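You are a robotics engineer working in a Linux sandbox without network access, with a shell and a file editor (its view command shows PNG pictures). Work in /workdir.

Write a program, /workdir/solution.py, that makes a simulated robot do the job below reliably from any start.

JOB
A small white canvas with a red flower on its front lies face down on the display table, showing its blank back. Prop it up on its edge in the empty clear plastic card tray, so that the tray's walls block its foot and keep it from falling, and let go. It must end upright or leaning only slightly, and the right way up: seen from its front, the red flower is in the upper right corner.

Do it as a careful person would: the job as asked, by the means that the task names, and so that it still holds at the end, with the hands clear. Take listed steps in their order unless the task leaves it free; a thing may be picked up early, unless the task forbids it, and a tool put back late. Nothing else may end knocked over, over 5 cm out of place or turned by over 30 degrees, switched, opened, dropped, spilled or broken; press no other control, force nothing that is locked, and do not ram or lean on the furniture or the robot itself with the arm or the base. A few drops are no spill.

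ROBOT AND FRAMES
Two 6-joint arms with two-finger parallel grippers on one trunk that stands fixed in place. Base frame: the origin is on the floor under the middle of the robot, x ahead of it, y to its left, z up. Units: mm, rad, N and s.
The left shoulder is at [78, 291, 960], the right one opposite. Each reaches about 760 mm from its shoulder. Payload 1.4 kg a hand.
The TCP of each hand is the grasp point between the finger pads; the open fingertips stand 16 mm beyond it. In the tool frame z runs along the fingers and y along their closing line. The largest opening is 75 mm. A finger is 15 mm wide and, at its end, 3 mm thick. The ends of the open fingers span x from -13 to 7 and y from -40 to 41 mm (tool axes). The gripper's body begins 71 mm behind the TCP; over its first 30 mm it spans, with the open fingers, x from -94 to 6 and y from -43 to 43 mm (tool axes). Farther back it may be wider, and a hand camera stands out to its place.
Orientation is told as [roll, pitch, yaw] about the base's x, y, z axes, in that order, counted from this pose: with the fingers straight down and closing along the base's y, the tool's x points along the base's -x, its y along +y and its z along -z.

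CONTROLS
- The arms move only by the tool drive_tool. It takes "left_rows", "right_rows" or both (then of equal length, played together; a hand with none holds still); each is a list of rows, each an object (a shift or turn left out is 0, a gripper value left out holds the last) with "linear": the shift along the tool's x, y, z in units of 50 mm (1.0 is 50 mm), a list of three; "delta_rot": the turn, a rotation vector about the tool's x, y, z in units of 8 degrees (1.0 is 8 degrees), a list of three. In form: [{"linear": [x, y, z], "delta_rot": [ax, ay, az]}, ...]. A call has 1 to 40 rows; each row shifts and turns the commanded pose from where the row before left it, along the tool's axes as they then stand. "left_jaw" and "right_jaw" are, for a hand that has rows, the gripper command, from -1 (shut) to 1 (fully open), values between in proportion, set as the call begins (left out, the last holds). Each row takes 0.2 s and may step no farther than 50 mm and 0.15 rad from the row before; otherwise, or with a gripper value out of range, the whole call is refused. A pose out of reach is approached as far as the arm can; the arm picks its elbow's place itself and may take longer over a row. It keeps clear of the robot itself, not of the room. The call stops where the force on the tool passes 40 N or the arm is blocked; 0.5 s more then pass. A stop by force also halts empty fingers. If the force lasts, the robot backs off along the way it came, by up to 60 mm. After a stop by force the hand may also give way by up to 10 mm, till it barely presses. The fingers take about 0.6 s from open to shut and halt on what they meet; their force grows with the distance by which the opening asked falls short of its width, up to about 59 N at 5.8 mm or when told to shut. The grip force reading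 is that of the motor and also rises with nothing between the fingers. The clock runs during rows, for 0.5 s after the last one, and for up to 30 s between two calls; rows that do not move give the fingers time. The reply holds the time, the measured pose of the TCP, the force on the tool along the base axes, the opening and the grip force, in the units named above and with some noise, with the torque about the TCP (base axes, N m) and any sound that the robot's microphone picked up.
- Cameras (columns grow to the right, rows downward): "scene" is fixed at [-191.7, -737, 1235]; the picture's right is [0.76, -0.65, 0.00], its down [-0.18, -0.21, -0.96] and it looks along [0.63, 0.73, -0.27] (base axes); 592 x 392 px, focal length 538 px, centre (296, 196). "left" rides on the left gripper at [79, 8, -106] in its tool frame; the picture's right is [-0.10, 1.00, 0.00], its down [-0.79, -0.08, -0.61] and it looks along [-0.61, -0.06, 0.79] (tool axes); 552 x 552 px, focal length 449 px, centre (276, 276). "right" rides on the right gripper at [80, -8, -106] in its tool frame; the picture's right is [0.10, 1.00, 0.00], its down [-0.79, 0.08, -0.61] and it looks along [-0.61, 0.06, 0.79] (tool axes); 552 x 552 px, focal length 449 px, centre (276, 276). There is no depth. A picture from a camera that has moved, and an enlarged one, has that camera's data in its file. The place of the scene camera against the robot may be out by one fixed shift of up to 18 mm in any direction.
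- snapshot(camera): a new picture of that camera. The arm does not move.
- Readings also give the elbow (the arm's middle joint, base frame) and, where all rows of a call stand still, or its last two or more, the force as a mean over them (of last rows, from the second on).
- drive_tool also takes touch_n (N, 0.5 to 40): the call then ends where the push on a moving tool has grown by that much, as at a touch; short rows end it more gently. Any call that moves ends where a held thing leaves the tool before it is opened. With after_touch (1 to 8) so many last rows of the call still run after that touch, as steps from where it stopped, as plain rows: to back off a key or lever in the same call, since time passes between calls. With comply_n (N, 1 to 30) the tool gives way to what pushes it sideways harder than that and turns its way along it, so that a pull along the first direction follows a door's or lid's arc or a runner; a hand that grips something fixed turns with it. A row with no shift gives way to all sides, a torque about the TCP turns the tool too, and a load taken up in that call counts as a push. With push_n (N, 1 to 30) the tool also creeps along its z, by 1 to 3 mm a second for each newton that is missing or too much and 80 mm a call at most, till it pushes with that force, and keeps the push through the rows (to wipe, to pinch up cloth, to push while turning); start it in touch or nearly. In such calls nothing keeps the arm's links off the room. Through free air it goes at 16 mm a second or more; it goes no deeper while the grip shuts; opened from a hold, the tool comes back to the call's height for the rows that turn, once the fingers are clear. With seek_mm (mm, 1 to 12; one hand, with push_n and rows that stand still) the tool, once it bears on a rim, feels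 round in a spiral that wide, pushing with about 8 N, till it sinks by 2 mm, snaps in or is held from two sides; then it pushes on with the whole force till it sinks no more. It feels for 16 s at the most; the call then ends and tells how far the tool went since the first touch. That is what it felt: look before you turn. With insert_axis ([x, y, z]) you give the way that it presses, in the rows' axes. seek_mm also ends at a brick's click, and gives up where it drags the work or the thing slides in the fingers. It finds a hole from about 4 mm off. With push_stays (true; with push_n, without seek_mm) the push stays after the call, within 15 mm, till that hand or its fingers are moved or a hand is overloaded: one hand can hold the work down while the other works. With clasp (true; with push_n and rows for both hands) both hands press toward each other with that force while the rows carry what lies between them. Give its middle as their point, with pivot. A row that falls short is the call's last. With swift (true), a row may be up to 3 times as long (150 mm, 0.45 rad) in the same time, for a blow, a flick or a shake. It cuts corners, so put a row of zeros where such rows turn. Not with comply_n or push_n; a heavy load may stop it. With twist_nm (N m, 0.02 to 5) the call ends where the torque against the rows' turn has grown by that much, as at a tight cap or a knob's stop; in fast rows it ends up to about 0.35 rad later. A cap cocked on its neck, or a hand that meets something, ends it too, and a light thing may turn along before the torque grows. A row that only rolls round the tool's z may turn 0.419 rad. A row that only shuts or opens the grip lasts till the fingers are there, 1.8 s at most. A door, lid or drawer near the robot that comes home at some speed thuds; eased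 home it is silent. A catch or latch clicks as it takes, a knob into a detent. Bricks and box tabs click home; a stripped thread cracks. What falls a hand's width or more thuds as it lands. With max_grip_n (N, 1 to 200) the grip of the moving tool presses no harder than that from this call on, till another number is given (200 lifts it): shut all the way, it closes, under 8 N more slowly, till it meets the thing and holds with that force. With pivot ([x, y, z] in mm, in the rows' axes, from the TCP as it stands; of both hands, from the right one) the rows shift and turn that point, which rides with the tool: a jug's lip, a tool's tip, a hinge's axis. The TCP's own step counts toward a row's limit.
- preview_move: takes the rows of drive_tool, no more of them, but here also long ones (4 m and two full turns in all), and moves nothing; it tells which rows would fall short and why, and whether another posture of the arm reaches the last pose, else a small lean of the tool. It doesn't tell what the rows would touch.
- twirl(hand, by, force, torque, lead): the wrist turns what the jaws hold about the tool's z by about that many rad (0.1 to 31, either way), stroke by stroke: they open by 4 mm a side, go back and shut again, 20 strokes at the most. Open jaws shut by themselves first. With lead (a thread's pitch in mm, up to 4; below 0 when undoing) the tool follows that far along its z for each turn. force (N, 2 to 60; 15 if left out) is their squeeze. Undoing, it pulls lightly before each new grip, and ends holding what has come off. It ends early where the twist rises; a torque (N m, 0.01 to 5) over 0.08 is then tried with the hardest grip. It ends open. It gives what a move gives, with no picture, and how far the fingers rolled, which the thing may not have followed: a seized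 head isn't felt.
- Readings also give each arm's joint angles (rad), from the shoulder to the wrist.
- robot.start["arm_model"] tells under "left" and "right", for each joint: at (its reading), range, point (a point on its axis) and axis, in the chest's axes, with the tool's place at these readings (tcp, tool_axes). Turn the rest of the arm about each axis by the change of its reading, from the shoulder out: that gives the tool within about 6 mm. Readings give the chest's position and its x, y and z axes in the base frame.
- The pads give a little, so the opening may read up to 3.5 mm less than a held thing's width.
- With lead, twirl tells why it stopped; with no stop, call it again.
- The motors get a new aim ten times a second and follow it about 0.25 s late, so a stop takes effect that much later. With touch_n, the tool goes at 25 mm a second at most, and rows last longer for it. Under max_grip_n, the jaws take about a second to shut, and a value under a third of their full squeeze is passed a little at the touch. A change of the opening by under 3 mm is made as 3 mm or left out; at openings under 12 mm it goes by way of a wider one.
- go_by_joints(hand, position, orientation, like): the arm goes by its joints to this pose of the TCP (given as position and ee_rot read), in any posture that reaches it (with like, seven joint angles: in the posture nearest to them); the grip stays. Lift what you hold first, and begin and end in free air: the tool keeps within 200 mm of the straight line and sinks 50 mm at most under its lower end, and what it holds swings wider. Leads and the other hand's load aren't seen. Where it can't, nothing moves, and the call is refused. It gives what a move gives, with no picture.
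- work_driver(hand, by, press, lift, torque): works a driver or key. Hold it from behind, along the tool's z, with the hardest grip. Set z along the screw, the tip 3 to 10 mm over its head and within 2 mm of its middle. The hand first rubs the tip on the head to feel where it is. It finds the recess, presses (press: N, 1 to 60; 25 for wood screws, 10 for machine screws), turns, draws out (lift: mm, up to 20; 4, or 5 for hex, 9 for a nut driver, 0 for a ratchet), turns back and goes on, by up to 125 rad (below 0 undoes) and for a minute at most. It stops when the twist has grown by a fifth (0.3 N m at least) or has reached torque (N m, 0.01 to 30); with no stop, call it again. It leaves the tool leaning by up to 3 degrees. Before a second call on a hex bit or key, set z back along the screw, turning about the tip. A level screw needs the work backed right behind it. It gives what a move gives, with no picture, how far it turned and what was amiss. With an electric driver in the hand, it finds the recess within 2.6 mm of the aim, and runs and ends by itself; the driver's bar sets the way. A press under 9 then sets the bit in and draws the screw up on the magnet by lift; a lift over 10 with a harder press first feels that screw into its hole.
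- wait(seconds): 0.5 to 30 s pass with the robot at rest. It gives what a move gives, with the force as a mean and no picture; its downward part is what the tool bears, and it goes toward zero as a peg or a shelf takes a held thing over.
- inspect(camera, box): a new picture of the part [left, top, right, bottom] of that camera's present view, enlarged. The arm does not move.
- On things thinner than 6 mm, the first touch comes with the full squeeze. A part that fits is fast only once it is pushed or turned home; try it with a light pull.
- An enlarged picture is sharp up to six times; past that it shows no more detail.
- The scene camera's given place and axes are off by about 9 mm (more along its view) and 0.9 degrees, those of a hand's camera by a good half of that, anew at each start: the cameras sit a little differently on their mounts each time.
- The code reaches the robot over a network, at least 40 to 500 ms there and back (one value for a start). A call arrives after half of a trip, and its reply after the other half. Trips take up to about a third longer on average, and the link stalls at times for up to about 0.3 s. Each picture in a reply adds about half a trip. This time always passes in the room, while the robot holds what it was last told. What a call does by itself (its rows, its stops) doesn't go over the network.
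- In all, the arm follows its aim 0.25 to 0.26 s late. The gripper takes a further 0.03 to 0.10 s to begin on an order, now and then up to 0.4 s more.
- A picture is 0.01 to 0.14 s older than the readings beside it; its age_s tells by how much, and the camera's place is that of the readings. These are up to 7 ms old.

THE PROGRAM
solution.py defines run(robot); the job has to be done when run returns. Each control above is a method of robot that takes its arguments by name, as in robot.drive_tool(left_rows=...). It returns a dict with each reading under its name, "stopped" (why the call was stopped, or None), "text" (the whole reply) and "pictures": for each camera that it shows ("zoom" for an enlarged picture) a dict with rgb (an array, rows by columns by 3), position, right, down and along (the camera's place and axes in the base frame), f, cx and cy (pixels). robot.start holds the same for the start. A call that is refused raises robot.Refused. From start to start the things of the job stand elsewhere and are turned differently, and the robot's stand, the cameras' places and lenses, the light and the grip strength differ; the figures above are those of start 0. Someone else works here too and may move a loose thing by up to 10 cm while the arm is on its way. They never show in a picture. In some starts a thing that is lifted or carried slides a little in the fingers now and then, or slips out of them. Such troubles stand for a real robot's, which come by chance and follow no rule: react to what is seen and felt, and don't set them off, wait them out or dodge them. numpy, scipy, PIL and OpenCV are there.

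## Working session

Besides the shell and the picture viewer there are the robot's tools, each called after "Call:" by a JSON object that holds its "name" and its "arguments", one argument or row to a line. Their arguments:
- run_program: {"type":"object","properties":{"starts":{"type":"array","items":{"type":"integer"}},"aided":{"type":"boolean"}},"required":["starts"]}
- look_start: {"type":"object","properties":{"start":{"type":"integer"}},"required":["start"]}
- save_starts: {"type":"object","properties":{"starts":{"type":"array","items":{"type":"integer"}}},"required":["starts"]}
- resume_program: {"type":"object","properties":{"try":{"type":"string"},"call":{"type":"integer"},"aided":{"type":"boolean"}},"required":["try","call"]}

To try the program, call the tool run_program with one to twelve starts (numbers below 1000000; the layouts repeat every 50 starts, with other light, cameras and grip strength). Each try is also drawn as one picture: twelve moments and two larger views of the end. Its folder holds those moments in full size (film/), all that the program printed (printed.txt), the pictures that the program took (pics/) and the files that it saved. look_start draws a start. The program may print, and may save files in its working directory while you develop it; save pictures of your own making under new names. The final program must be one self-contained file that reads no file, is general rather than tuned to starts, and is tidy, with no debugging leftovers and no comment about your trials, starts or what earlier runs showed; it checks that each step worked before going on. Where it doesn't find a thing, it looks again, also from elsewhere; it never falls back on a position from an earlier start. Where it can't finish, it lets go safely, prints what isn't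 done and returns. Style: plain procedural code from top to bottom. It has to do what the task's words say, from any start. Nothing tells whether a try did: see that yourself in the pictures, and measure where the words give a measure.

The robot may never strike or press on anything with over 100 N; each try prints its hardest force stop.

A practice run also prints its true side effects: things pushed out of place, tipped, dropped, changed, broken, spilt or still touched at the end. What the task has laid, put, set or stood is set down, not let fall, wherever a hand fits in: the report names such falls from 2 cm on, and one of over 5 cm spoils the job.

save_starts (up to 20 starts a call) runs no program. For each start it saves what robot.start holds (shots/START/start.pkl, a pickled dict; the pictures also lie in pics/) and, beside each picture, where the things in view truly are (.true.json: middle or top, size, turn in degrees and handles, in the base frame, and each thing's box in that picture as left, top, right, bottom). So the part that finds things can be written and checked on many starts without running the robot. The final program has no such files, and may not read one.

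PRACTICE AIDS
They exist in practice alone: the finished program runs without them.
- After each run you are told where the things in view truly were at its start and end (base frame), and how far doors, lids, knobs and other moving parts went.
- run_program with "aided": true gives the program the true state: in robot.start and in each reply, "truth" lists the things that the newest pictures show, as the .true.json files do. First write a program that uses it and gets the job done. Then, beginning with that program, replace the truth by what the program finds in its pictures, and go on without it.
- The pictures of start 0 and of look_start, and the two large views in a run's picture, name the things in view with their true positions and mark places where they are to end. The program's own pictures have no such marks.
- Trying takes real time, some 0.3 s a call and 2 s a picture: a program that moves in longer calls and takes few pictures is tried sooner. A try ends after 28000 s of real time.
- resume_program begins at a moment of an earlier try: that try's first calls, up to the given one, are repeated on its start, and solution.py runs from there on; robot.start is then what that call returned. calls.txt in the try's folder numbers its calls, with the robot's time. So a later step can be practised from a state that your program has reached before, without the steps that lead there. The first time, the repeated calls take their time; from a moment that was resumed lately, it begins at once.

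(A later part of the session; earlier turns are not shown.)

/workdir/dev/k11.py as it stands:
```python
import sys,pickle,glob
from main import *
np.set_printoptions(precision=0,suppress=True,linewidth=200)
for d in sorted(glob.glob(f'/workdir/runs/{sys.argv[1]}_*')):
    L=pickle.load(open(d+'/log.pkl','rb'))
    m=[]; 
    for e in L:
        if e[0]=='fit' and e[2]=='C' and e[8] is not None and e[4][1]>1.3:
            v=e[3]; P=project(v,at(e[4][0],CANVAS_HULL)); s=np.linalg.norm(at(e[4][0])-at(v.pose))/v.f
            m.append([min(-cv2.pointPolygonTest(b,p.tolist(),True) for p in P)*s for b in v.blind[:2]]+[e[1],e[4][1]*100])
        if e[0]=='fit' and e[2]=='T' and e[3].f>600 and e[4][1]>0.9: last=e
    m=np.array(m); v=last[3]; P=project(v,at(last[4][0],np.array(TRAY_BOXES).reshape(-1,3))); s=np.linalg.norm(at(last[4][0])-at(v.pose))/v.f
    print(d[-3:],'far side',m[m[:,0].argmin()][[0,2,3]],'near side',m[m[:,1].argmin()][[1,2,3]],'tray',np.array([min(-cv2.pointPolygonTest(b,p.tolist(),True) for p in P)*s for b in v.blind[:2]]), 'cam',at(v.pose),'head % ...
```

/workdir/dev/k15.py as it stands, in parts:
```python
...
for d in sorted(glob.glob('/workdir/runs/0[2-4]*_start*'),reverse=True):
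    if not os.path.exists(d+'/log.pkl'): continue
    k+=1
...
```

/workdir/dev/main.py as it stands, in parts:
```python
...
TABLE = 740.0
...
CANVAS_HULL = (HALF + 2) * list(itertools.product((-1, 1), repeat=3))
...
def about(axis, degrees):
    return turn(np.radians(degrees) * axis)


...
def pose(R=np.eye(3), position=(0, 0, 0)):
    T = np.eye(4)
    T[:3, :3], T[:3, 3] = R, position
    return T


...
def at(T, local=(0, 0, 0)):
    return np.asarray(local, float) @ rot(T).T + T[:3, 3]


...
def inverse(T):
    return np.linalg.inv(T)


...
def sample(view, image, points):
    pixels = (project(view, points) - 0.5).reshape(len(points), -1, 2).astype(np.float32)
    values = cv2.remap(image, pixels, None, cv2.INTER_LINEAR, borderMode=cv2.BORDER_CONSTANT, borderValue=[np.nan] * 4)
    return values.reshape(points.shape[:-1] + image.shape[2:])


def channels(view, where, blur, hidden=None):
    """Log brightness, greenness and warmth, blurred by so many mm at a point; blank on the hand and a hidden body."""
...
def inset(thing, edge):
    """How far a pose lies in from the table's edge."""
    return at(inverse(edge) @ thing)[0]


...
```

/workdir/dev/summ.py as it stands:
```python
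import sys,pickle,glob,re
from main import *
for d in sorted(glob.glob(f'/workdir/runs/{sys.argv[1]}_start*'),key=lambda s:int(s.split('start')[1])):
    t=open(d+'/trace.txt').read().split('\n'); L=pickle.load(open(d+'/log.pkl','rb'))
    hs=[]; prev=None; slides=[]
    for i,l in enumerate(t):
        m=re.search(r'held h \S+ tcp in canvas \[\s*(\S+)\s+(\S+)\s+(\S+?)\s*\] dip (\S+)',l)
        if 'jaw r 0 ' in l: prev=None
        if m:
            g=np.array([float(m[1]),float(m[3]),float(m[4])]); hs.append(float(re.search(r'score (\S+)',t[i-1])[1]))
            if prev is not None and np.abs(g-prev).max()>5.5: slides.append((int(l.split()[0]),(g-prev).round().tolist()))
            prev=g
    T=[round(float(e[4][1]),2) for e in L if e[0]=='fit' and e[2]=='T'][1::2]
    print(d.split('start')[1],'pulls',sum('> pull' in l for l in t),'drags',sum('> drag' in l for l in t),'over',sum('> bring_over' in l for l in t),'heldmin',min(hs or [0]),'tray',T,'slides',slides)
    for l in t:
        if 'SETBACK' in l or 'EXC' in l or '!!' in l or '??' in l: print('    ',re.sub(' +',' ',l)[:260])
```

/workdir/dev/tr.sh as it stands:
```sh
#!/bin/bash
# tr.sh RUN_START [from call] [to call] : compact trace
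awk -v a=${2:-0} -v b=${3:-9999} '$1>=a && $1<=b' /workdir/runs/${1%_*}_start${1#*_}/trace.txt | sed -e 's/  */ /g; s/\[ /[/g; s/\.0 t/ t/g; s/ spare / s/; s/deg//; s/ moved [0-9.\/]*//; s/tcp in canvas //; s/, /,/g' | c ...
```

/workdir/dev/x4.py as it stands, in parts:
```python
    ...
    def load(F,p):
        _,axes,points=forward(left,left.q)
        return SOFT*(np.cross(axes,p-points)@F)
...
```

Call:
{"name": "run_program", "arguments": {
  "starts": [200,204,207,209,210,212,213,214,215,217,218,219],
  "aided": true
}}

```text
start 200: the program ran to its end; ended at 205 s after 87 calls; force stops 0; side effects: none; picture: runs/049_start200/film.png
truly, at the start (base frame, mm): red flower canvas middle [593.0, 81.0, 752.0], turned 180.0 degrees; right card tray top [629.0, -49.0, 742.0], turned 13.0 degrees; workshop flyer pad middle [693.0, 252.0, 887.0], turned -95.0 degrees; clipboard middle [697.0, 252.0, 889.0], turned -95.0 degrees; right acrylic card tray middle [629.0, -49.0, 785.0], turned 13.0 degrees; contact card bundle middle [611.0, -189.0, 773.0], turned -104.0 degrees; black loop flower middle [614.0, -313.0, 836.0], turned -89.0 degrees; business card stand middle [611.0, -189.0, 760.0], turned -104.0 degrees; picture sign middle [664.0, -202.0, 826.0], turned -104.0 degrees; clipboard clip middle [738.0, 249.0, 1015.0], turned to -1.1 degrees (shut -3.0, open 25.0)
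truly, at the end (base frame, mm): red flower canvas middle [632.0, -59.0, 804.0], turned -165.0 degrees; right card tray top [627.0, -51.0, 742.0], turned 15.0 degrees; workshop flyer pad middle [693.0, 252.0, 887.0], turned -95.0 degrees; clipboard middle [696.0, 252.0, 889.0], turned -95.0 degrees; clipboard clip middle [738.0, 249.0, 1015.0], turned to -1.1 degrees (shut -3.0, open 25.0); black loop flower middle [614.0, -313.0, 836.0], turned -89.0 degrees; wire flower middle [630.0, 419.0, 762.0], turned -90.0 degrees; wire easel middle [709.0, 251.0, 834.0], turned -95.0 degrees; wire flower middle [580.0, 516.0, 771.0], turned -102.0 degrees; small clear bottle middle [634.0, -338.0, 789.0], turned -90.0 degrees; green flower card middle [825.0, 489.0, 1019.0], turned -90.0 degrees; contact card bundle middle [611.0, -189.0, 773.0], turned -104.0 degrees; picture sign middle [664.0, -202.0, 826.0], turned -104.0 degrees; potted scarlet roses middle [635.0, 609.0, 813.0], turned -90.0 degrees; business card stand middle [611.0, -189.0, 760.0], turned -104.0 degrees; mixed rose bunch middle [773.0, -316.0, 955.0], turned -90.0 degrees
truly, parts that move: clipboard clip turns from -3 (shut) to 25 (open) degrees: -1.1 at the start, -1.1 to -1.1 on the way, -1.1 at the end
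Done: the canvas stands upright in the tray.

start 204: the program ran to its end; ended at 179 s after 85 calls; force stops 0; side effects: none; picture: runs/049_start204/film.png
truly, at the start (base frame, mm): red flower canvas middle [643.0, 31.0, 752.0], turned 180.0 degrees; right card tray top [666.0, -102.0, 742.0], turned 145.0 degrees; right acrylic card tray middle [666.0, -102.0, 785.0], turned 145.0 degrees; contact card bundle middle [661.0, -239.0, 773.0], turned -104.0 degrees; black loop flower middle [664.0, -363.0, 836.0], turned -89.0 degrees; business card stand middle [661.0, -239.0, 760.0], turned -104.0 degrees; picture sign middle [714.0, -252.0, 826.0], turned -104.0 degrees; workshop flyer pad middle [743.0, 202.0, 887.0], turned -95.0 degrees
truly, at the end (base frame, mm): red flower canvas middle [670.0, -97.0, 804.0], turned 146.0 degrees; right card tray top [665.0, -100.0, 742.0], turned 146.0 degrees; workshop flyer pad middle [743.0, 202.0, 887.0], turned -95.0 degrees; clipboard middle [746.0, 202.0, 889.0], turned -95.0 degrees; clipboard clip middle [788.0, 199.0, 1015.0], turned to -1.1 degrees (shut -3.0, open 25.0); wire easel middle [759.0, 201.0, 834.0], turned -95.0 degrees; black loop flower middle [664.0, -363.0, 836.0], turned -89.0 degrees; contact card bundle middle [661.0, -239.0, 773.0], turned -104.0 degrees; small clear bottle middle [684.0, -388.0, 789.0], turned -90.0 degrees; picture sign middle [714.0, -252.0, 826.0], turned -104.0 degrees; business card stand middle [661.0, -239.0, 760.0], turned -104.0 degrees; mixed rose bunch middle [823.0, -366.0, 955.0], turned -90.0 degrees; right acrylic card tray middle [665.0, -100.0, 785.0], turned 146.0 degrees
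truly, parts that move: clipboard clip turns from -3 (shut) to 25 (open) degrees: -1.1 at the start, -1.1 to -1.1 on the way, -1.1 at the end; card spinner carousel turns from 0 (shut) to 360 (open) degrees: 0 at the start, 0 to 0 on the way, 0 at the end
Done: the canvas stands upright in the tray.

start 207: the program ran to its end; ended at 186 s after 82 calls; force stops 0; side effects: none; picture: runs/049_start207/film.png
truly, at the start (base frame, mm): red flower canvas middle [593.0, 31.0, 752.0], turned 180.0 degrees; right card tray top [600.0, -105.0, 742.0], turned 144.0 degrees; right acrylic card tray middle [600.0, -105.0, 785.0], turned 144.0 degrees; black loop flower middle [614.0, -363.0, 836.0], turned -89.0 degrees; contact card bundle middle [611.0, -239.0, 773.0], turned -104.0 degrees; picture sign middle [664.0, -252.0, 826.0], turned -104.0 degrees; business card stand middle [611.0, -239.0, 760.0], turned -104.0 degrees
truly, at the end (base frame, mm): red flower canvas middle [600.0, -98.0, 804.0], turned 145.0 degrees; right card tray top [595.0, -100.0, 742.0], turned 145.0 degrees; black loop flower middle [614.0, -363.0, 836.0], turned -89.0 degrees; workshop flyer pad middle [693.0, 202.0, 887.0], turned -95.0 degrees; clipboard middle [696.0, 202.0, 889.0], turned -95.0 degrees; clipboard clip middle [738.0, 199.0, 1015.0], turned to -1.1 degrees (shut -3.0, open 25.0); wire flower middle [630.0, 369.0, 762.0], turned -90.0 degrees; wire easel middle [709.0, 201.0, 834.0], turned -95.0 degrees; contact card bundle middle [611.0, -239.0, 773.0], turned -104.0 degrees; picture sign middle [664.0, -252.0, 826.0], turned -104.0 degrees; small clear bottle middle [634.0, -388.0, 789.0], turned -90.0 degrees; business card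 stand middle [611.0, -239.0, 760.0], turned -104.0 degrees; green flower card middle [825.0, 439.0, 1019.0], turned -90.0 degrees; potted scarlet roses middle [635.0, 559.0, 813.0], turned -90.0 degrees; mixed rose bunch middle [773.0, -366.0, 955.0], turned -90.0 degrees; right acrylic card tray middle [595.0, -100.0, 785.0], turned 145.0 degrees
truly, parts that move: clipboard clip turns from -3 (shut) to 25 (open) degrees: -1.1 at the start, -1.1 to -1.1 on the way, -1.1 at the end
Done: the canvas stands upright in the tray.

start 209: the program ran to its end; ended at 200 s after 86 calls; force stops 0; side effects: none; picture: runs/049_start209/film.png
truly, at the start (base frame, mm): red flower canvas middle [643.0, 31.0, 752.0], turned 180.0 degrees; right card tray top [674.0, -111.0, 742.0], turned 7.0 degrees; contact card bundle middle [661.0, -239.0, 773.0], turned -104.0 degrees; black loop flower middle [664.0, -363.0, 836.0], turned -89.0 degrees; right acrylic card tray middle [674.0, -111.0, 785.0], turned 7.0 degrees; business card stand middle [661.0, -239.0, 760.0], turned -104.0 degrees; workshop flyer pad middle [743.0, 202.0, 887.0], turned -95.0 degrees; picture sign middle [714.0, -252.0, 826.0], turned -104.0 degrees; clipboard middle [747.0, 202.0, 889.0], turned -95.0 degrees
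truly, at the end (base frame, mm): red flower canvas middle [675.0, -119.0, 804.0], turned -172.0 degrees; right card tray top [672.0, -114.0, 742.0], turned 8.0 degrees; workshop flyer pad middle [743.0, 202.0, 887.0], turned -95.0 degrees; clipboard middle [746.0, 202.0, 889.0], turned -95.0 degrees; wire flower middle [680.0, 369.0, 762.0], turned -90.0 degrees; clipboard clip middle [788.0, 199.0, 1015.0], turned to -1.1 degrees (shut -3.0, open 25.0); wire flower middle [630.0, 466.0, 771.0], turned -102.0 degrees; wire easel middle [759.0, 201.0, 834.0], turned -95.0 degrees; black loop flower middle [664.0, -363.0, 836.0], turned -89.0 degrees; potted scarlet roses middle [685.0, 559.0, 813.0], turned -90.0 degrees; green flower card middle [875.0, 439.0, 1019.0], turned -90.0 degrees; contact card bundle middle [661.0, -239.0, 773.0], turned -104.0 degrees; small clear bottle middle [684.0, -388.0, 789.0], turned -90.0 degrees; picture sign middle [714.0, -252.0, 826.0], turned -104.0 degrees; pink flower card middle [899.0, 381.0, 1107.0], turned -90.0 degrees; business card stand middle [661.0, -239.0, 760.0], turned -104.0 degrees
truly, parts that move: clipboard clip turns from -3 (shut) to 25 (open) degrees: -1.1 at the start, -1.1 to -1.1 on the way, -1.1 at the end
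Done: the canvas stands upright in the tray.

start 210: the program ran to its end; ended at 253 s after 104 calls; force stops 0; side effects: none; picture: runs/049_start210/film.png
truly, at the start (base frame, mm): red flower canvas middle [592.0, -19.0, 752.0], turned 180.0 degrees; right card tray top [602.0, -156.0, 742.0], turned 162.0 degrees; right acrylic card tray middle [602.0, -156.0, 785.0], turned 162.0 degrees; black loop flower middle [614.0, -413.0, 836.0], turned -89.0 degrees; contact card bundle middle [611.0, -289.0, 773.0], turned -104.0 degrees; picture sign middle [664.0, -302.0, 826.0], turned -104.0 degrees; workshop flyer pad middle [693.0, 152.0, 887.0], turned -95.0 degrees; business card stand middle [611.0, -289.0, 760.0], turned -104.0 degrees; clipboard middle [696.0, 152.0, 889.0], turned -95.0 degrees
truly, at the end (base frame, mm): red flower canvas middle [602.0, -145.0, 804.0], turned 162.0 degrees; right card tray top [597.0, -153.0, 742.0], turned 162.0 degrees; workshop flyer pad middle [693.0, 152.0, 887.0], turned -95.0 degrees; clipboard middle [696.0, 152.0, 889.0], turned -95.0 degrees; clipboard clip middle [738.0, 149.0, 1015.0], turned to -1.1 degrees (shut -3.0, open 25.0); black loop flower middle [614.0, -413.0, 836.0], turned -89.0 degrees; wire easel middle [709.0, 151.0, 834.0], turned -95.0 degrees; contact card bundle middle [611.0, -289.0, 773.0], turned -104.0 degrees; picture sign middle [664.0, -302.0, 826.0], turned -104.0 degrees; business card stand middle [611.0, -289.0, 760.0], turned -104.0 degrees; small clear bottle middle [634.0, -438.0, 789.0], turned -90.0 degrees; right acrylic card tray middle [597.0, -153.0, 785.0], turned 162.0 degrees; mixed rose bunch middle [773.0, -416.0, 955.0],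 turned -90.0 degrees; gold-necked bottle middle [776.0, -436.0, 869.0], turned -90.0 degrees
truly, parts that move: clipboard clip turns from -3 (shut) to 25 (open) degrees: -1.1 at the start, -1.1 to -1.1 on the way, -1.1 at the end; card spinner carousel turns from 0 (shut) to 360 (open) degrees: 0 at the start, 0 to 0 on the way, 0 at the end
Done: the canvas stands upright in the tray.

start 212: the program ran to its end; ended at 187 s after 88 calls; force stops 0; side effects: none; picture: runs/049_start212/film.png
truly, at the start (base frame, mm): red flower canvas middle [643.0, 31.0, 752.0], turned 180.0 degrees; right card tray top [663.0, -94.0, 742.0], turned 2.0 degrees; wire flower middle [630.0, 466.0, 771.0], turned -102.0 degrees; black loop flower middle [664.0, -363.0, 836.0], turned -89.0 degrees; contact card bundle middle [661.0, -239.0, 773.0], turned -104.0 degrees; right acrylic card tray middle [663.0, -94.0, 785.0], turned 2.0 degrees
truly, at the end (base frame, mm): red flower canvas middle [662.0, -96.0, 804.0], turned -179.0 degrees; right card tray top [659.0, -95.0, 742.0], turned 1.0 degrees; workshop flyer pad middle [743.0, 202.0, 887.0], turned -95.0 degrees; clipboard middle [746.0, 202.0, 889.0], turned -95.0 degrees; clipboard clip middle [788.0, 199.0, 1015.0], turned to -1.1 degrees (shut -3.0, open 25.0); wire flower middle [680.0, 369.0, 762.0], turned -90.0 degrees; wire easel middle [759.0, 201.0, 834.0], turned -95.0 degrees; wire flower middle [630.0, 466.0, 771.0], turned -102.0 degrees; black loop flower middle [664.0, -363.0, 836.0], turned -89.0 degrees; green flower card middle [875.0, 439.0, 1019.0], turned -90.0 degrees; potted scarlet roses middle [685.0, 559.0, 813.0], turned -90.0 degrees; pink flower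 card middle [899.0, 381.0, 1107.0], turned -90.0 degrees; teal flower card middle [899.0, 381.0, 867.0], turned -90.0 degrees; contact card bundle middle [661.0, -239.0, 773.0], turned -104.0 degrees; small clear bottle middle [684.0, -388.0, 789.0], turned -90.0 degrees; picture sign middle [714.0, -252.0, 826.0], turned -104.0 degrees
truly, parts that move: clipboard clip turns from -3 (shut) to 25 (open) degrees: -1.1 at the start, -1.1 to -1.1 on the way, -1.1 at the end
Done: the canvas stands upright in the tray.

start 213: the program ran to its end; ended at 203 s after 82 calls; force stops 0; side effects: none; picture: runs/049_start213/film.png
truly, at the start (base frame, mm): red flower canvas middle [593.0, 31.0, 752.0], turned 180.0 degrees; right card tray top [615.0, -111.0, 742.0], turned 170.0 degrees; right acrylic card tray middle [615.0, -111.0, 785.0], turned 170.0 degrees; contact card bundle middle [611.0, -239.0, 773.0], turned -104.0 degrees; black loop flower middle [614.0, -363.0, 836.0], turned -89.0 degrees; picture sign middle [664.0, -252.0, 826.0], turned -104.0 degrees; business card stand middle [611.0, -239.0, 760.0], turned -104.0 degrees; workshop flyer pad middle [693.0, 202.0, 887.0], turned -95.0 degrees; clipboard middle [697.0, 202.0, 889.0], turned -95.0 degrees; clipboard clip middle [738.0, 199.0, 1015.0], turned to -1.1 degrees (shut -3.0, open 25.0)
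truly, at the end (base frame, mm): red flower canvas middle [614.0, -102.0, 804.0], turned 171.0 degrees; right card tray top [611.0, -109.0, 742.0], turned 170.0 degrees; workshop flyer pad middle [693.0, 202.0, 887.0], turned -95.0 degrees; clipboard middle [696.0, 202.0, 889.0], turned -95.0 degrees; black loop flower middle [614.0, -363.0, 836.0], turned -89.0 degrees; clipboard clip middle [738.0, 199.0, 1015.0], turned to -1.1 degrees (shut -3.0, open 25.0); wire easel middle [709.0, 201.0, 834.0], turned -95.0 degrees; small clear bottle middle [634.0, -388.0, 789.0], turned -90.0 degrees; contact card bundle middle [611.0, -239.0, 773.0], turned -104.0 degrees; picture sign middle [664.0, -252.0, 826.0], turned -104.0 degrees; business card stand middle [611.0, -239.0, 760.0], turned -104.0 degrees; mixed rose bunch middle [773.0, -366.0, 955.0], turned -90.0 degrees; right acrylic card tray middle [611.0, -109.0, 785.0], turned 170.0 degrees; gold-necked bottle middle [776.0, -386.0, 869.0], turned -90.0 degrees
truly, parts that move: clipboard clip turns from -3 (shut) to 25 (open) degrees: -1.1 at the start, -1.1 to -1.1 on the way, -1.1 at the end; card spinner carousel turns from 0 (shut) to 360 (open) degrees: 0 at the start, 0 to 0 on the way, 0 at the end
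Done: the canvas stands upright in the tray.

start 214: the program ran to its end; ended at 240 s after 99 calls; force stops 0; side effects: none; picture: runs/049_start214/film.png
truly, at the start (base frame, mm): red flower canvas middle [643.0, 31.0, 752.0], turned 180.0 degrees; right card tray top [661.0, -133.0, 742.0], turned 1.0 degrees; black loop flower middle [664.0, -363.0, 836.0], turned -89.0 degrees; contact card bundle middle [661.0, -239.0, 773.0], turned -104.0 degrees; right acrylic card tray middle [661.0, -133.0, 785.0], turned 1.0 degrees; business card stand middle [661.0, -239.0, 760.0], turned -104.0 degrees; picture sign middle [714.0, -252.0, 826.0], turned -104.0 degrees
truly, at the end (base frame, mm): red flower canvas middle [657.0, -133.0, 804.0], turned -180.0 degrees; right card tray top [656.0, -134.0, 742.0], turned 0.0 degrees; workshop flyer pad middle [743.0, 202.0, 887.0], turned -95.0 degrees; clipboard middle [746.0, 202.0, 889.0], turned -95.0 degrees; clipboard clip middle [788.0, 199.0, 1015.0], turned to -1.1 degrees (shut -3.0, open 25.0); black loop flower middle [664.0, -363.0, 836.0], turned -89.0 degrees; wire flower middle [680.0, 369.0, 762.0], turned -90.0 degrees; wire flower middle [630.0, 466.0, 771.0], turned -102.0 degrees; wire easel middle [759.0, 201.0, 834.0], turned -95.0 degrees; contact card bundle middle [661.0, -239.0, 773.0], turned -104.0 degrees; potted scarlet roses middle [685.0, 559.0, 813.0], turned -90.0 degrees; small clear bottle middle [684.0, -388.0, 789.0], turned -90.0 degrees; picture sign middle [714.0, -252.0, 826.0], turned -104.0 degrees; green flower card middle [875.0, 439.0, 1019.0], turned -90.0 degrees; business card stand middle [661.0, -239.0, 760.0], turned -104.0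 degrees; teal flower card middle [899.0, 381.0, 867.0], turned -90.0 degrees
truly, parts that move: clipboard clip turns from -3 (shut) to 25 (open) degrees: -1.1 at the start, -1.1 to -1.1 on the way, -1.1 at the end
Done: the canvas stands upright in the tray.

start 215: the program ran to its end; ended at 168 s after 83 calls; force stops 0; side effects: none; picture: runs/049_start215/film.png
truly, at the start (base frame, mm): red flower canvas middle [593.0, 31.0, 752.0], turned 180.0 degrees; right card tray top [612.0, -94.0, 742.0], turned 166.0 degrees; wire flower middle [580.0, 466.0, 771.0], turned -102.0 degrees; right acrylic card tray middle [612.0, -94.0, 785.0], turned 166.0 degrees; contact card bundle middle [611.0, -239.0, 773.0], turned -104.0 degrees; picture sign middle [664.0, -252.0, 826.0], turned -104.0 degrees; business card stand middle [611.0, -239.0, 760.0], turned -104.0 degrees; potted scarlet roses middle [635.0, 559.0, 813.0], turned -90.0 degrees; wire flower middle [630.0, 369.0, 762.0], turned -90.0 degrees
truly, at the end (base frame, mm): red flower canvas middle [611.0, -86.0, 804.0], turned 166.0 degrees; right card tray top [607.0, -92.0, 742.0], turned 166.0 degrees; black loop flower middle [614.0, -363.0, 836.0], turned -89.0 degrees; workshop flyer pad middle [693.0, 202.0, 887.0], turned -95.0 degrees; clipboard middle [696.0, 202.0, 889.0], turned -95.0 degrees; clipboard clip middle [738.0, 199.0, 1015.0], turned to -1.1 degrees (shut -3.0, open 25.0); wire flower middle [630.0, 369.0, 762.0], turned -90.0 degrees; wire flower middle [580.0, 466.0, 771.0], turned -102.0 degrees; wire easel middle [709.0, 201.0, 834.0], turned -95.0 degrees; contact card bundle middle [611.0, -239.0, 773.0], turned -104.0 degrees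; small clear bottle middle [634.0, -388.0, 789.0], turned -90.0 degrees; picture sign middle [664.0, -252.0, 826.0], turned -104.0 degrees; business card stand middle [611.0, -239.0, 760.0], turned -104.0 degrees; potted scarlet roses middle [635.0, 559.0, 813.0], turned -90.0 degrees; green flower card middle [825.0, 439.0, 1019.0], turned -90.0 degrees; mixed rose bunch middle [773.0, -366.0, 955.0], turned -90.0 degrees
truly, parts that move: clipboard clip turns from -3 (shut) to 25 (open) degrees: -1.1 at the start, -1.1 to -1.1 on the way, -1.1 at the end
Done: the canvas stands upright in the tray.

start 217: the program ran to its end; ended at 182 s after 83 calls; force stops 0; side effects: none; picture: runs/049_start217/film.png
truly, at the start (base frame, mm): red flower canvas middle [592.0, -19.0, 752.0], turned 180.0 degrees; right card tray top [622.0, -149.0, 742.0], turned -19.0 degrees; workshop flyer pad middle [693.0, 152.0, 887.0], turned -95.0 degrees; clipboard middle [696.0, 152.0, 889.0], turned -95.0 degrees; right acrylic card tray middle [622.0, -149.0, 785.0], turned -19.0 degrees; contact card bundle middle [611.0, -289.0, 773.0], turned -104.0 degrees; black loop flower middle [614.0, -413.0, 836.0], turned -89.0 degrees; clipboard clip middle [738.0, 149.0, 1015.0], turned to -1.1 degrees (shut -3.0, open 25.0); picture sign middle [664.0, -302.0, 826.0], turned -104.0 degrees; business card stand middle [611.0, -289.0, 760.0], turned -104.0 degrees; wire easel middle [709.0, 151.0, 834.0], turned -95.0 degrees; wire flower middle [630.0, 319.0, 762.0], turned -90.0 degrees
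truly, at the end (base frame, mm): red flower canvas middle [618.0, -151.0, 804.0], turned 163.0 degrees; right card tray top [618.0, -148.0, 742.0], turned -19.0 degrees; workshop flyer pad middle [693.0, 152.0, 887.0], turned -95.0 degrees; clipboard middle [696.0, 152.0, 889.0], turned -95.0 degrees; clipboard clip middle [738.0, 149.0, 1015.0], turned to -1.1 degrees (shut -3.0, open 25.0); black loop flower middle [614.0, -413.0, 836.0], turned -89.0 degrees; wire flower middle [630.0, 319.0, 762.0], turned -90.0 degrees; wire flower middle [580.0, 416.0, 771.0], turned -102.0 degrees; wire easel middle [709.0, 151.0, 834.0], turned -95.0 degrees; contact card bundle middle [611.0, -289.0, 773.0], turned -104.0 degrees; picture sign middle [664.0, -302.0, 826.0], turned -104.0 degrees; business card stand middle [611.0, -289.0, 760.0], turned -104.0 degrees; green flower card middle [825.0, 389.0, 1019.0], turned -90.0 degrees; small clear bottle middle [634.0, -438.0, 789.0], turned -90.0 degrees; potted scarlet roses middle [635.0, 509.0, 813.0], turned -90.0 degrees; pink flower card middle [849.0, 331.0, 1107.0], turned -90.0 degrees
truly, parts that move: clipboard clip turns from -3 (shut) to 25 (open) degrees: -1.1 at the start, -1.1 to -1.1 on the way, -1.1 at the end; card spinner carousel turns from 0 (shut) to 360 (open) degrees: 0 at the start, 0 to 0 on the way, 0 at the end
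Done: the canvas stands upright in the tray.

start 218: the program ran to its end; ended at 143 s after 73 calls; force stops 0; side effects: none; picture: runs/049_start218/film.png
truly, at the start (base frame, mm): red flower canvas middle [593.0, 81.0, 752.0], turned 180.0 degrees; right card tray top [638.0, -52.0, 742.0], turned -4.0 degrees; black loop flower middle [614.0, -313.0, 836.0], turned -89.0 degrees; contact card bundle middle [611.0, -189.0, 773.0], turned -104.0 degrees; picture sign middle [664.0, -202.0, 826.0], turned -104.0 degrees; business card stand middle [611.0, -189.0, 760.0], turned -104.0 degrees; right acrylic card tray middle [638.0, -52.0, 785.0], turned -4.0 degrees; workshop flyer pad middle [693.0, 252.0, 887.0], turned -95.0 degrees; clipboard middle [697.0, 252.0, 889.0], turned -95.0 degrees; clipboard clip middle [738.0, 249.0, 1015.0], turned to -1.1 degrees (shut -3.0, open 25.0)
truly, at the end (base frame, mm): red flower canvas middle [637.0, -53.0, 804.0], turned 176.0 degrees; right card tray top [634.0, -53.0, 742.0], turned -4.0 degrees; workshop flyer pad middle [693.0, 252.0, 887.0], turned -95.0 degrees; clipboard middle [696.0, 252.0, 889.0], turned -95.0 degrees; clipboard clip middle [738.0, 249.0, 1015.0], turned to -1.1 degrees (shut -3.0, open 25.0); black loop flower middle [614.0, -313.0, 836.0], turned -89.0 degrees; wire flower middle [630.0, 419.0, 762.0], turned -90.0 degrees; wire easel middle [709.0, 251.0, 834.0], turned -95.0 degrees; wire flower middle [580.0, 516.0, 771.0], turned -102.0 degrees; small clear bottle middle [634.0, -338.0, 789.0], turned -90.0 degrees; green flower card middle [825.0, 489.0, 1019.0], turned -90.0 degrees; contact card bundle middle [611.0, -189.0, 773.0], turned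 -104.0 degrees; picture sign middle [664.0, -202.0, 826.0], turned -104.0 degrees; potted scarlet roses middle [635.0, 609.0, 813.0], turned -90.0 degrees; pink flower card middle [849.0, 431.0, 1107.0], turned -90.0 degrees; business card stand middle [611.0, -189.0, 760.0], turned -104.0 degrees
truly, parts that move: clipboard clip turns from -3 (shut) to 25 (open) degrees: -1.1 at the start, -1.1 to -1.1 on the way, -1.1 at the end; card spinner carousel turns from 0 (shut) to 360 (open) degrees: 0 at the start, 0 to 0 on the way, 0 at the end
Done: the canvas stands upright in the tray.

start 219: the program ran to its end; ended at 373 s after 166 calls; force stops 0; side effects: none; picture: runs/049_start219/film.png
truly, at the start (base frame, mm): red flower canvas middle [593.0, 31.0, 752.0], turned 180.0 degrees; right card tray top [634.0, -125.0, 742.0], turned -174.0 degrees; wire flower middle [580.0, 466.0, 771.0], turned -102.0 degrees; black loop flower middle [614.0, -363.0, 836.0], turned -89.0 degrees; contact card bundle middle [611.0, -239.0, 773.0], turned -104.0 degrees; picture sign middle [664.0, -252.0, 826.0], turned -104.0 degrees; business card stand middle [611.0, -239.0, 760.0], turned -104.0 degrees; right acrylic card tray middle [634.0, -125.0, 785.0], turned -174.0 degrees; potted scarlet roses middle [635.0, 559.0, 813.0], turned -90.0 degrees; wire flower middle [630.0, 369.0, 762.0], turned -90.0 degrees
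truly, at the end (base frame, mm): red flower canvas middle [632.0, -121.0, 804.0], turned -174.0 degrees; right card tray top [629.0, -125.0, 742.0], turned -175.0 degrees; workshop flyer pad middle [693.0, 202.0, 887.0], turned -95.0 degrees; clipboard middle [696.0, 202.0, 889.0], turned -95.0 degrees; black loop flower middle [614.0, -363.0, 836.0], turned -89.0 degrees; clipboard clip middle [738.0, 199.0, 1015.0], turned to -1.1 degrees (shut -3.0, open 25.0); wire easel middle [709.0, 201.0, 834.0], turned -95.0 degrees; contact card bundle middle [611.0, -239.0, 773.0], turned -104.0 degrees; picture sign middle [664.0, -252.0, 826.0], turned -104.0 degrees; small clear bottle middle [634.0, -388.0, 789.0], turned -90.0 degrees; business card stand middle [611.0, -239.0, 760.0], turned -104.0 degrees; teal flower card middle [849.0, 381.0, 867.0], turned -90.0 degrees; mixed rose bunch middle [773.0, -366.0, 955.0], turned -90.0 degrees; right acrylic card tray middle [629.0, -125.0, 785.0], turned -175.0 degrees; card spinner carousel middle [895.0, 409.0, 1022.0], turned to 0.0 degrees (shut 0.0, open 360.0); gold-necked bottle middle [776.0, -386.0, 869.0], turned -90.0 degrees
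truly, parts that move: clipboard clip turns from -3 (shut) to 25 (open) degrees: -1.1 at the start, -1.1 to -1.1 on the way, -1.1 at the end; card spinner carousel turns from 0 (shut) to 360 (open) degrees: 0 at the start, 0 to 0 on the way, 0 at the end
Setback: the work is out of reach of the right arm.
Setback: the canvas slid in the fingers.
Setback: the tray was not where it had been seen.
Setback: the canvas slid in the fingers.
Done: the canvas stands upright in the tray.
```

```bash
cd /workdir/dev; python summ.py 049 | cut -c1-210; grep -c MOVED ../runs/049_*/trace.txt | tr '\n' ' ' | sed 's/..\/runs\/049_start//g; s/\/trace.txt//g'; python k11.py 049 | cut -c1-90
```

```text
200 pulls 2 drags 0 over 1 heldmin 1.85 tray [1.19, 0.79, 0.59, 0.7, 0.52] slides []
204 pulls 2 drags 0 over 1 heldmin 1.63 tray [1.21, 1.08, 1.07, 0.85] slides []
207 pulls 2 drags 0 over 1 heldmin 1.67 tray [1.45, 1.2, 1.26, 0.96] slides [(57, [-3.0, -7.0, -1.0])]
209 pulls 2 drags 0 over 1 heldmin 1.78 tray [1.31, 0.88, 0.59, 0.81, 0.79] slides []
210 pulls 3 drags 1 over 1 heldmin 1.8 tray [0.97, 1.18, 1.26, 0.82] slides []
212 pulls 2 drags 0 over 1 heldmin 1.79 tray [1.0, 0.99, 0.89, 0.57, 0.73] slides []
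213 pulls 2 drags 0 over 1 heldmin 1.72 tray [1.31, 1.02, 1.0, 0.47] slides []
214 pulls 3 drags 0 over 1 heldmin 1.77 tray [1.27, 0.89, 0.52, 0.53, 0.78] slides []
215 pulls 2 drags 0 over 1 heldmin 1.65 tray [1.16, 1.38, 1.41, 0.8] slides [(71, [0.0, 6.0, -0.0])]
217 pulls 2 drags 0 over 1 heldmin 1.66 tray [1.27, 1.36, 1.27, 0.89] slides [(57, [-8.0, 3.0, -1.0])]
218 pulls 1 drags 0 over 1 heldmin 1.75 tray [1.11, 1.22, 1.22, 0.42] slides []
219 pulls 2 drags 0 over 2 heldmin 1.6 tray [0.89, 1.1, 0.8, 0.9, 0.38, 0.36, 0.84, 0.93, 0.59, 0.33, 0.84, 0.55, 0.58] slides [(90, [11.0, -3.0, 0.0]), (140, [10.0, -2.0, 0.0])]
      16 39.5 SETBACK the work is out of reach of the right arm ['do_job', 'pick_up', 'easiest'] C=[593, 31, 752] y180.0 t90 T=[634, -125, 785] y-174.0 t0
      93 214.8 SETBACK the tray was not where it had been seen ['do_job', 'place', 'set_into_tray', 'bring_over_tray'] C=[581, -124, 926] y-172.0 t12 T=[634, -125, 785] y-174.0 t0
200:0 204:0 207:0 209:0 210:0 212:0 213:0 214:0 215:0 217:0 218:0 219:0 200 far side [ 32.  57. 195.] near side [ 12.  61. 187.] tray [86. 63.] cam [ 396. -208. 1
204 far side [ 19.  54. 181.] near side [ 23.  58. 183.] tray [107.  58.] cam [ 523.  392.
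207 far side [ 12.  53. 195.] near side [ 58.  68. 183.] tray [122.  82.] cam [ 440.  422.
209 far side [ 32.  54. 195.] near side [ 13.  60. 188.] tray [167.  18.] cam [ 394. -215.
210 far side [ 40.  75. 191.] near side [ 20.  90. 180.] tray [143.  63.] cam [ 472.  372.
212 far side [ 28.  58. 194.] near side [ 28.  74. 179.] tray [ 94. 103.] cam [ 520.  398.
213 far side [ 23.  53. 189.] near side [ 47.  68. 174.] tray [138.  84.] cam [ 441.  415.
214 far side [ 43.  70. 184.] near side [  9.  85. 192.] tray [141.  51.] cam [ 465.  408.
215 far side [ 28.  54. 188.] near side [ 32.  69. 186.] tray [119.  54.] cam [ 425.  421.
217 far side [ 23.  41. 174.] near side [ 52.  55. 191.] tray [ 84. 123.] cam [ 449.  379.
218 far side [ 34.  46. 186.] near side [ 17.  48. 188.] tray [ 81. 121.] cam [ 469.  446.
219 far side [ 51. 136. 193.] near side [ -6. 140. 184.] tray [174.   3.] cam [ 397. -205.
```

```bash
cd /workdir/dev; ./tr.sh 049_219 1 30 | grep -v "> \|chose" | cut -c1-150; ./tr.sh 049_219 86 93 | grep -v "> \|chose" | cut -c1-150; python show.py 049_219 e7 T92 T93 -s
```

```text
 1 1.9 go l [380. 350. 1000.] err [0.5 -0.5 0.4] 0.3 s28 w75.0 C=[593,31,752] y180 t90
 2 4.3 go r [480.5 -143. 1003.7] err [2.2 1.8 0.9] 0.4 s10 w75.0 C=[593,31,752] y180 t90
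 3 4.3 FIT C [602.4 27.5 751.6 hx0.2 upy- t1.8] score 1.99 | C=[593,31,752] y180 t90 T=[634,-125,785] y-174 t0
 3 4.3 level [595.3 31.2 752.5 hx0.2 upy- t0.0] tilt [0.9 1.6 0. ] offset [-0. 0. 1.6]
 3 4.3 EDGE [552.3 31.2 740.0 hx0.0 upz+ t0.0] inset 43.0
 3 4.3 FIT T [637.0 -126.6 741.0 hx-174.2 upz+ t0.6] score 0.86 | C=[593,31,752] y180 t90 T=[634,-125,785] y-174 t0
 4 4.3 FIT T [637.1 -126.0 740.5 hx-174.6 upz+ t1.0] score 0.89 | C=[593,31,752] y180 t90 T=[634,-125,785] y-174 t0
 5 15.0 go r [380. -350. 1000.] err [-0.8 0. 0.8] 0.3 s28 w75.0 C=[593,31,752] y180 t90
 6 17.8 go r [513.1 -158.1 986.7] err [-2.1 -0.2 -2.6] 0.6 s12 w75.0 C=[593,31,752] y180 t90
 7 17.8 FIT C [600.8 28.5 748.9 hx0.1 upy- t1.9] score 1.99 | C=[593,31,752] y180 t90 T=[634,-125,785] y-174 t0
 7 17.8 level [594.5 33.4 752.5 hx0.1 upy- t0.0] tilt [1.2 1.5 0. ] offset [0. 0. 2.]
 7 17.8 EDGE [622.1 23.1 740.0 hx-5.0 upz+ t0.0] inset -28.3
 7 17.8 FIT T [634.4 -125.3 743.1 hx5.4 upz+ t0.9] score 1.07 | C=[593,31,752] y180 t90 T=[634,-125,785] y-174 t0
 8 17.8 FIT T [635.5 -124.3 741.3 hx-175.0 upz+ t0.7] score 1.10 | C=[593,31,752] y180 t90 T=[634,-125,785] y-174 t0
 8 17.8 flower None
 9 28.1 go r [380. -350. 1000.] err [0.2 -0.6 -0.5] 0.4 s28 w75.0 C=[593,31,752] y180 t90
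 10 32.9 go l [482.9 60.8 846.8] err [1.2 -0.2 2. ] 0.2 s28 w75.0 C=[593,31,752] y180 t90
 11 32.9 FIT C [591.9 36.7 737.4 hx-2.4 upy- t4.6] score 1.95 | C=[593,31,752] y180 t90 T=[634,-125,785] y-174 t0
 11 32.9 FIT C [592.0 36.6 737.4 hx-2.4 upy- t4.5] score 1.98 | C=[593,31,752] y180 t90 T=[634,-125,785] y-174 t0
 11 32.9 level [597.0 29.7 752.5 hx-2.5 upy- t0.0] tilt [-3.7 -2.7 0. ] offset [0. 0. 8.1]
 11 32.9 EDGE [658.3 20.5 740.0 hx-11.0 upz+ t0.0] inset -62.0
 12 39.5 go l [551. 300.7 976.6] err [-1.5 2.8 -0.5] 0.6 s6 w75.0 C=[593,31,752] y180 t90
 13 39.5 FIT C [585.9 11.7 768.5 hx-2.9 upy- t2.9] score 1.70 | C=[593,31,752] y180 t90 T=[634,-125,785] y-174 t0
 13 39.5 FIT C [585.9 11.7 768.4 hx-2.9 upy- t2.9] score 1.74 | C=[593,31,752] y180 t90 T=[634,-125,785] y-174 t0
 14 39.5 FIT C [586.0 11.3 768.1 hx-2.9 upy- t2.9] score 1.90 | C=[593,31,752] y180 t90 T=[634,-125,785] y-174 t0
 14 39.5 level [585.0 22.2 752.5 hx-2.9 upy- t0.0] tilt [-0.8 -2.4 -0.1] offset [0. 0. 7.2]
 14 39.5 FIT T [618.4 -136.7 741.0 hx-175.9 upz+ t0.6] score 0.66 | C=[593,31,752] y180 t90 T=[634,-125,785] y-174 t0
 15 39.5 FIT T [619.5 -138.6 739.9 hx-176.3 upz+ t0.6] score 0.80 | C=[593,31,752] y180 t90 T=[634,-125,785] y-174 t0
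 16 39.5 FIT T [619.4 -138.4 740.0 hx-176.5 upz+ t0.6] score 0.79 | C=[593,31,752] y180 t90 T=[634,-125,785] y-174 t0
 16 39.5 SETBACK the work is out of reach of the right arm ['do_job','pick_up','easiest'] C=[593,31,752] y180 t90 T=[634,-125,785] y-174 t0
 18 48.9 go r [380. -350. 1000.] err [-0.4 -0.4 -2.9] 0.5 s28 w75.0 C=[593,31,752] y180 t90
 20 53.5 go l [380. 350. 1000.] err [-0.8 0.4 0.5] 0.5 s28 w75.0 C=[593,31,752] y180 t90
 21 54.9 go l [380. 350. 1000.] err [-1.3 -0.7 -1.8] 0.2 s28 w75.0 C=[593,31,752] y180 t90
 22 57.7 go r [480.5 -143. 1003.7] err [-1.1 0.7 -1.8] 0.4 s10 w75.0 C=[593,31,752] y180 t90
 23 57.7 FIT C [600.8 29.0 750.2 hx0.5 upy- t1.8] score 1.99 | C=[593,31,752] y180 t90 T=[634,-125,785] y-174 t0
 23 57.7 level [594.1 33.1 752.5 hx0.5 upy- t0.0] tilt [0.9 1.5 0. ] offset [0. 0. 2.7]
 23 57.7 EDGE [590.2 29.2 740.0 hx-6.9 upz+ t0.0] inset 3.4
 23 57.7 FIT T [636.6 -124.6 741.1 hx5.0 upz+ t0.7] score 0.90 | C=[593,31,752] y180 t90 T=[634,-125,785] y-174 t0
 24 57.7 FIT T [635.8 -124.9 741.6 hx5.4 upz+ t0.6] score 0.94 | C=[593,31,752] y180 t90 T=[634,-125,785] y-174 t0
 24 57.7 flower None
 25 66.9 go r [380. -350. 1000.] err [1.6 -1.8 1.6] 0.2 s28 w75.0 C=[593,31,752] y180 t90
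 26 71.7 go l [482.5 60.5 846.8] err [-0.5 -1.3 0.6] 0.2 s28 w75.0 C=[593,31,752] y180 t90
 27 71.7 FIT C [593.0 36.5 738.8 hx-2.5 upy- t4.4] score 1.96 | C=[593,31,752] y180 t90 T=[634,-125,785] y-174 t0
 27 71.7 FIT C [593.0 36.5 738.8 hx-2.5 upy- t4.4] score 1.98 | C=[593,31,752] y180 t90 T=[634,-125,785] y-174 t0
 27 71.7 level [597.8 30.0 752.5 hx-2.6 upy- t0.0] tilt [-3.5 -2.6 -0. ] offset [0. -0. 7.]
 27 71.7 EDGE [554.4 32.4 740.0 hx-2.4 upz+ t0.0] inset 43.5
 29 81.9 go l [616.8 41.2 826.9] err [-1.5 -0.5 -1.4] 0.5 s19 w0.4 C=[593,31,752] y180 t90
 30 83.8 go l [666.7 39. 801.9] err [0.5 0.2 0.8] 0.2 s10 w0.4 C=[593,31,752] y180 t90
 86 205.5 FIT C [592.9 27.6 854.4 hx-1.3 upz+ t0.0] score 1.92 | C=[602,37,853] y-179 t0 T=[634,-125,785] y-174 t0
 86 205.5 held h 53.3 [-5.2 -0.2 30.2] dip 25.0 corr [0. -0. -1.5] [1.3 -14.9 -2.5]
 87 209.4 go r [567.4 27.3 954.3] err [-0. -0.1 -1. ] 0.3 s25 w24.5 C=[589,37,925] y-178 t12
 88 209.4 FIT C [578.7 29.9 927.2 hx-1.8 upz+ t12.0] score 1.83 | C=[589,37,925] y-178 t12 T=[634,-125,785] y-174 t0
 88 209.4 held h 116.2 [-5.6 -0.2 27.9] dip 25.1 corr [-0.6 0. -1.9] [1.3 -11.9 -2.5]
 89 214.8 go r [564.9 -136.7 952.1] err [0.2 0.3 -0.3] 0.4 s22 w24.5 C=[581,-124,926] y-172 t12
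 90 214.8 FIT C [564.7 -133.2 926.3 hx5.6 upz+ t12.2] score 1.87 | C=[581,-124,926] y-172 t12 T=[634,-125,785] y-174 t0
 90 214.8 held h 115.2 [5.4 -0.2 24.9] dip 25.4 corr [-0.2 0. -1.4] [1.1 -8.9 -2.5]
 91 214.8 FIT T [616.4 -132.9 742.4 hx-176.4 upz+ t0.7] score 0.52 | C=[581,-124,926] y-172 t12 T=[634,-125,785] y-174 t0
 92 214.8 FIT T [616.4 -132.5 742.4 hx-177.0 upz+ t0.5] score 0.84 | C=[581,-124,926] y-172 t12 T=[634,-125,785] y-174 t0
 93 214.8 FIT T [615.8 -131.0 742.6 hx2.8 upz+ t1.5] score 0.61 | C=[581,-124,926] y-172 t12 T=[634,-125,785] y-174 t0
 93 214.8 SETBACK the tray was not where it had been seen ['do_job','place','set_into_tray','bring_over_tray'] C=[581,-124,926] y-172 t12 T=[634,-125,
```

View /tmp/a.png

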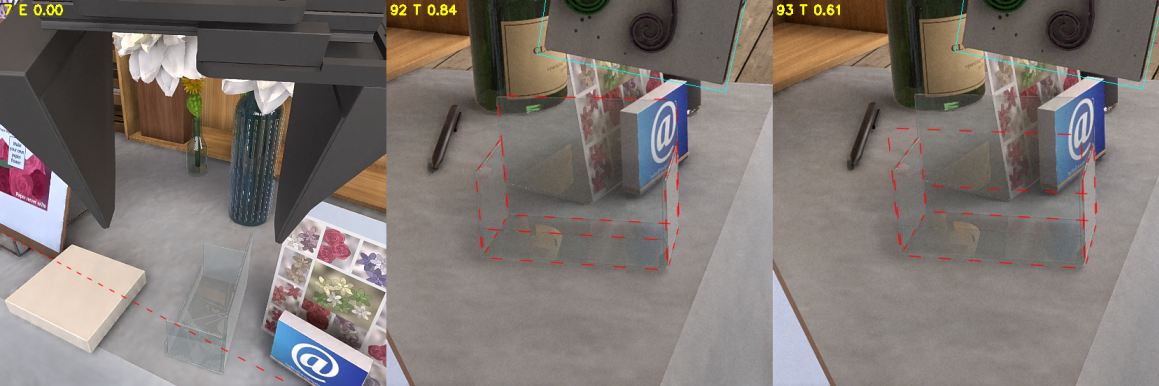

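```bash
cd /workdir/dev; cat > k17.py <<'E'
import sys,pickle,glob,os,re
from main import *
np.set_printoptions(precision=2,suppress=True,linewidth=200)
def edge_scores(view, canvas, guess, reach, swing):
    depths, along = np.arange(-reach - 10, reach + 10, 0.5), np.arange(-240, 240, 3.0)
    image = channels(view, at(canvas), 0.6, at(canvas, CANVAS_HULL))
    beside = guess @ pose(position=at(inverse(guess) @ canvas) * Y)
    out=[]
    for angle in np.arange(-swing, swing + 0.1, 0.5):
        line = beside @ pose(about(Z, angle))
        rows = sample(view, image, at(line, depths[:, None, None] * X + along[:, None] * Y))
        jump = np.nan_to_num(rows[:-6] - rows[6:]).reshape(len(depths) - 6, -1, 16, 3)
        size = np.linalg.norm(np.clip(jump / [0.06, 0.03, 0.03], -2, 2).mean(2), axis=2)
        size = np.minimum(size, 1) + 0.2 * size
        mild = np.abs(jump[..., 0]).mean(2) < 0.5
        scores = gaussian_filter1d(((size - gaussian_filter1d(size, 24, axis=0)) * mild).mean(1), 2)
        ins=inset(canvas,line)-depths[3:-3]
        out.append(np.c_[scores,ins,np.full(len(ins),angle)])
    return np.vstack(out)
part=int(sys.argv[1]); k=0
for d in sorted(glob.glob('/workdir/runs/0[34]*_start*'),reverse=True):
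    if not os.path.exists(d+'/log.pkl') or int(d.split('/')[-1][:3]) not in (37,38,39,45,46,49): continue
    k+=1
    if k%2!=part: continue
    L=pickle.load(open(d+'/log.pkl','rb')); c0=None; seen=set()
    for e in L:
        if e[0]!='edge' or 'C' not in e[5]: continue
        v=e[2]; v.blind=getattr(v,'blind',[]); C=e[5]['C']['centre']
        if c0 is None: c0=592.5 if abs(C[0]-592.5)<20 else 642.5
        key=(tuple((at(v.pose)/30).round()),)
        if key in seen: continue
        seen.add(key)
        true=C[0]-(c0-42.5); canvas=e[4]
        S=edge_scores(v,canvas,pose(position=[at(canvas)[0]-90,0,TABLE]),110,15)
        good=np.abs(S[:,1]-true)<7; ok=S[:,1]>8
        g=S[good][S[good,0].argmax()]; far=np.abs(S[:,1]-true)>15
        b=S[far][S[far,0].argmax()]; b2=S[far&ok][S[far&ok,0].argmax()]
        print('survey' if at(v.pose)[2]>1000 else 'near',d.split('/')[-1],e[1],'true %.0f'%true,'good %.2f %.0f %.1f'%tuple(g),'bad %.2f %.0f %.1f'%tuple(b),'badok %.2f %.0f %.1f'%tuple(b2),flush=True)
E
(python k17.py 0 > /tmp/k17_0.txt & python k17.py 1 > /tmp/k17_1.txt; wait); for k in survey near; do cat /tmp/k17_?.txt | grep -c ^$k; cat /tmp/k17_?.txt | grep ^$k | sort -k7,7n | head -7; echo; cat /tmp/k17_?.txt | grep ^$k | sort -k15,15rn | head -5; echo; done
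```

```text
53
survey 049_start219 7 true 43 good 0.22 43 0.5 bad 0.26 -28 -5.0 badok 0.12 17 -14.0
survey 038_start108 7 true 43 good 0.27 43 -3.5 bad 0.25 -2 -8.5 badok 0.13 27 4.5
survey 038_start108 11 true 43 good 0.38 43 -5.0 bad 0.20 -29 -9.0 badok 0.11 9 -6.0
survey 038_start108 15 true 43 good 0.39 43 -3.5 bad 0.14 8 -4.5 badok 0.14 8 -4.5
survey 049_start210 3 true 42 good 0.46 43 0.5 bad 0.19 21 -12.0 badok 0.19 21 -12.0
survey 049_start217 3 true 42 good 0.48 43 0.0 bad 0.19 -27 -5.0 badok 0.15 18 -12.0
survey 049_start213 3 true 43 good 0.50 43 -2.5 bad 0.25 -7 -7.5 badok 0.17 18 -15.0

survey 038_start107 3 true 43 good 0.62 43 -0.5 bad 0.31 26 -13.5 badok 0.31 26 -13.5
survey 038_start125 3 true 42 good 0.66 43 1.0 bad 0.25 64 -14.5 badok 0.25 64 -14.5
survey 039_start125 3 true 42 good 0.65 43 1.0 bad 0.25 65 -14.5 badok 0.25 65 -14.5
survey 046_start228 3 true 43 good 0.56 43 -1.5 bad 0.22 12 -11.5 badok 0.22 12 -11.5
survey 037_start5 3 true 43 good 0.52 43 1.0 bad 0.20 79 -9.0 badok 0.20 79 -9.0

119
near 045_start162 35 true 101 good 0.25 101 0.5 bad 0.21 -16 4.5 badok 0.20 9 -8.0
near 038_start108 43 true 105 good 0.27 106 -5.0 bad 0.26 14 -14.5 badok 0.26 14 -14.5
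near 038_start108 93 true 103 good 0.30 104 -5.0 bad 0.24 63 -8.0 badok 0.24 63 -8.0
near 049_start210 18 true 94 good 0.30 94 1.5 bad 0.22 -3 -4.5 badok 0.19 19 -2.5
near 045_start158 31 true 99 good 0.32 100 -5.0 bad 0.21 23 -10.5 badok 0.21 23 -10.5
near 038_start104 7 true 43 good 0.33 43 -2.0 bad 0.19 -12 -15.0 badok 0.12 63 -11.0
near 045_start171 22 true 107 good 0.33 108 1.5 bad 0.21 15 -9.5 badok 0.21 15 -9.5

near 038_start108 43 true 105 good 0.27 106 -5.0 bad 0.26 14 -14.5 badok 0.26 14 -14.5
near 038_start103 18 true 104 good 0.36 105 1.5 bad 0.24 3 12.0 badok 0.24 15 -8.5
near 038_start108 93 true 103 good 0.30 104 -5.0 bad 0.24 63 -8.0 badok 0.24 63 -8.0
near 038_start103 164 true 45 good 0.47 45 1.5 bad 0.21 62 8.0 badok 0.21 62 8.0
near 045_start158 31 true 99 good 0.32 100 -5.0 bad 0.21 23 -10.5 badok 0.21 23 -10.5
```

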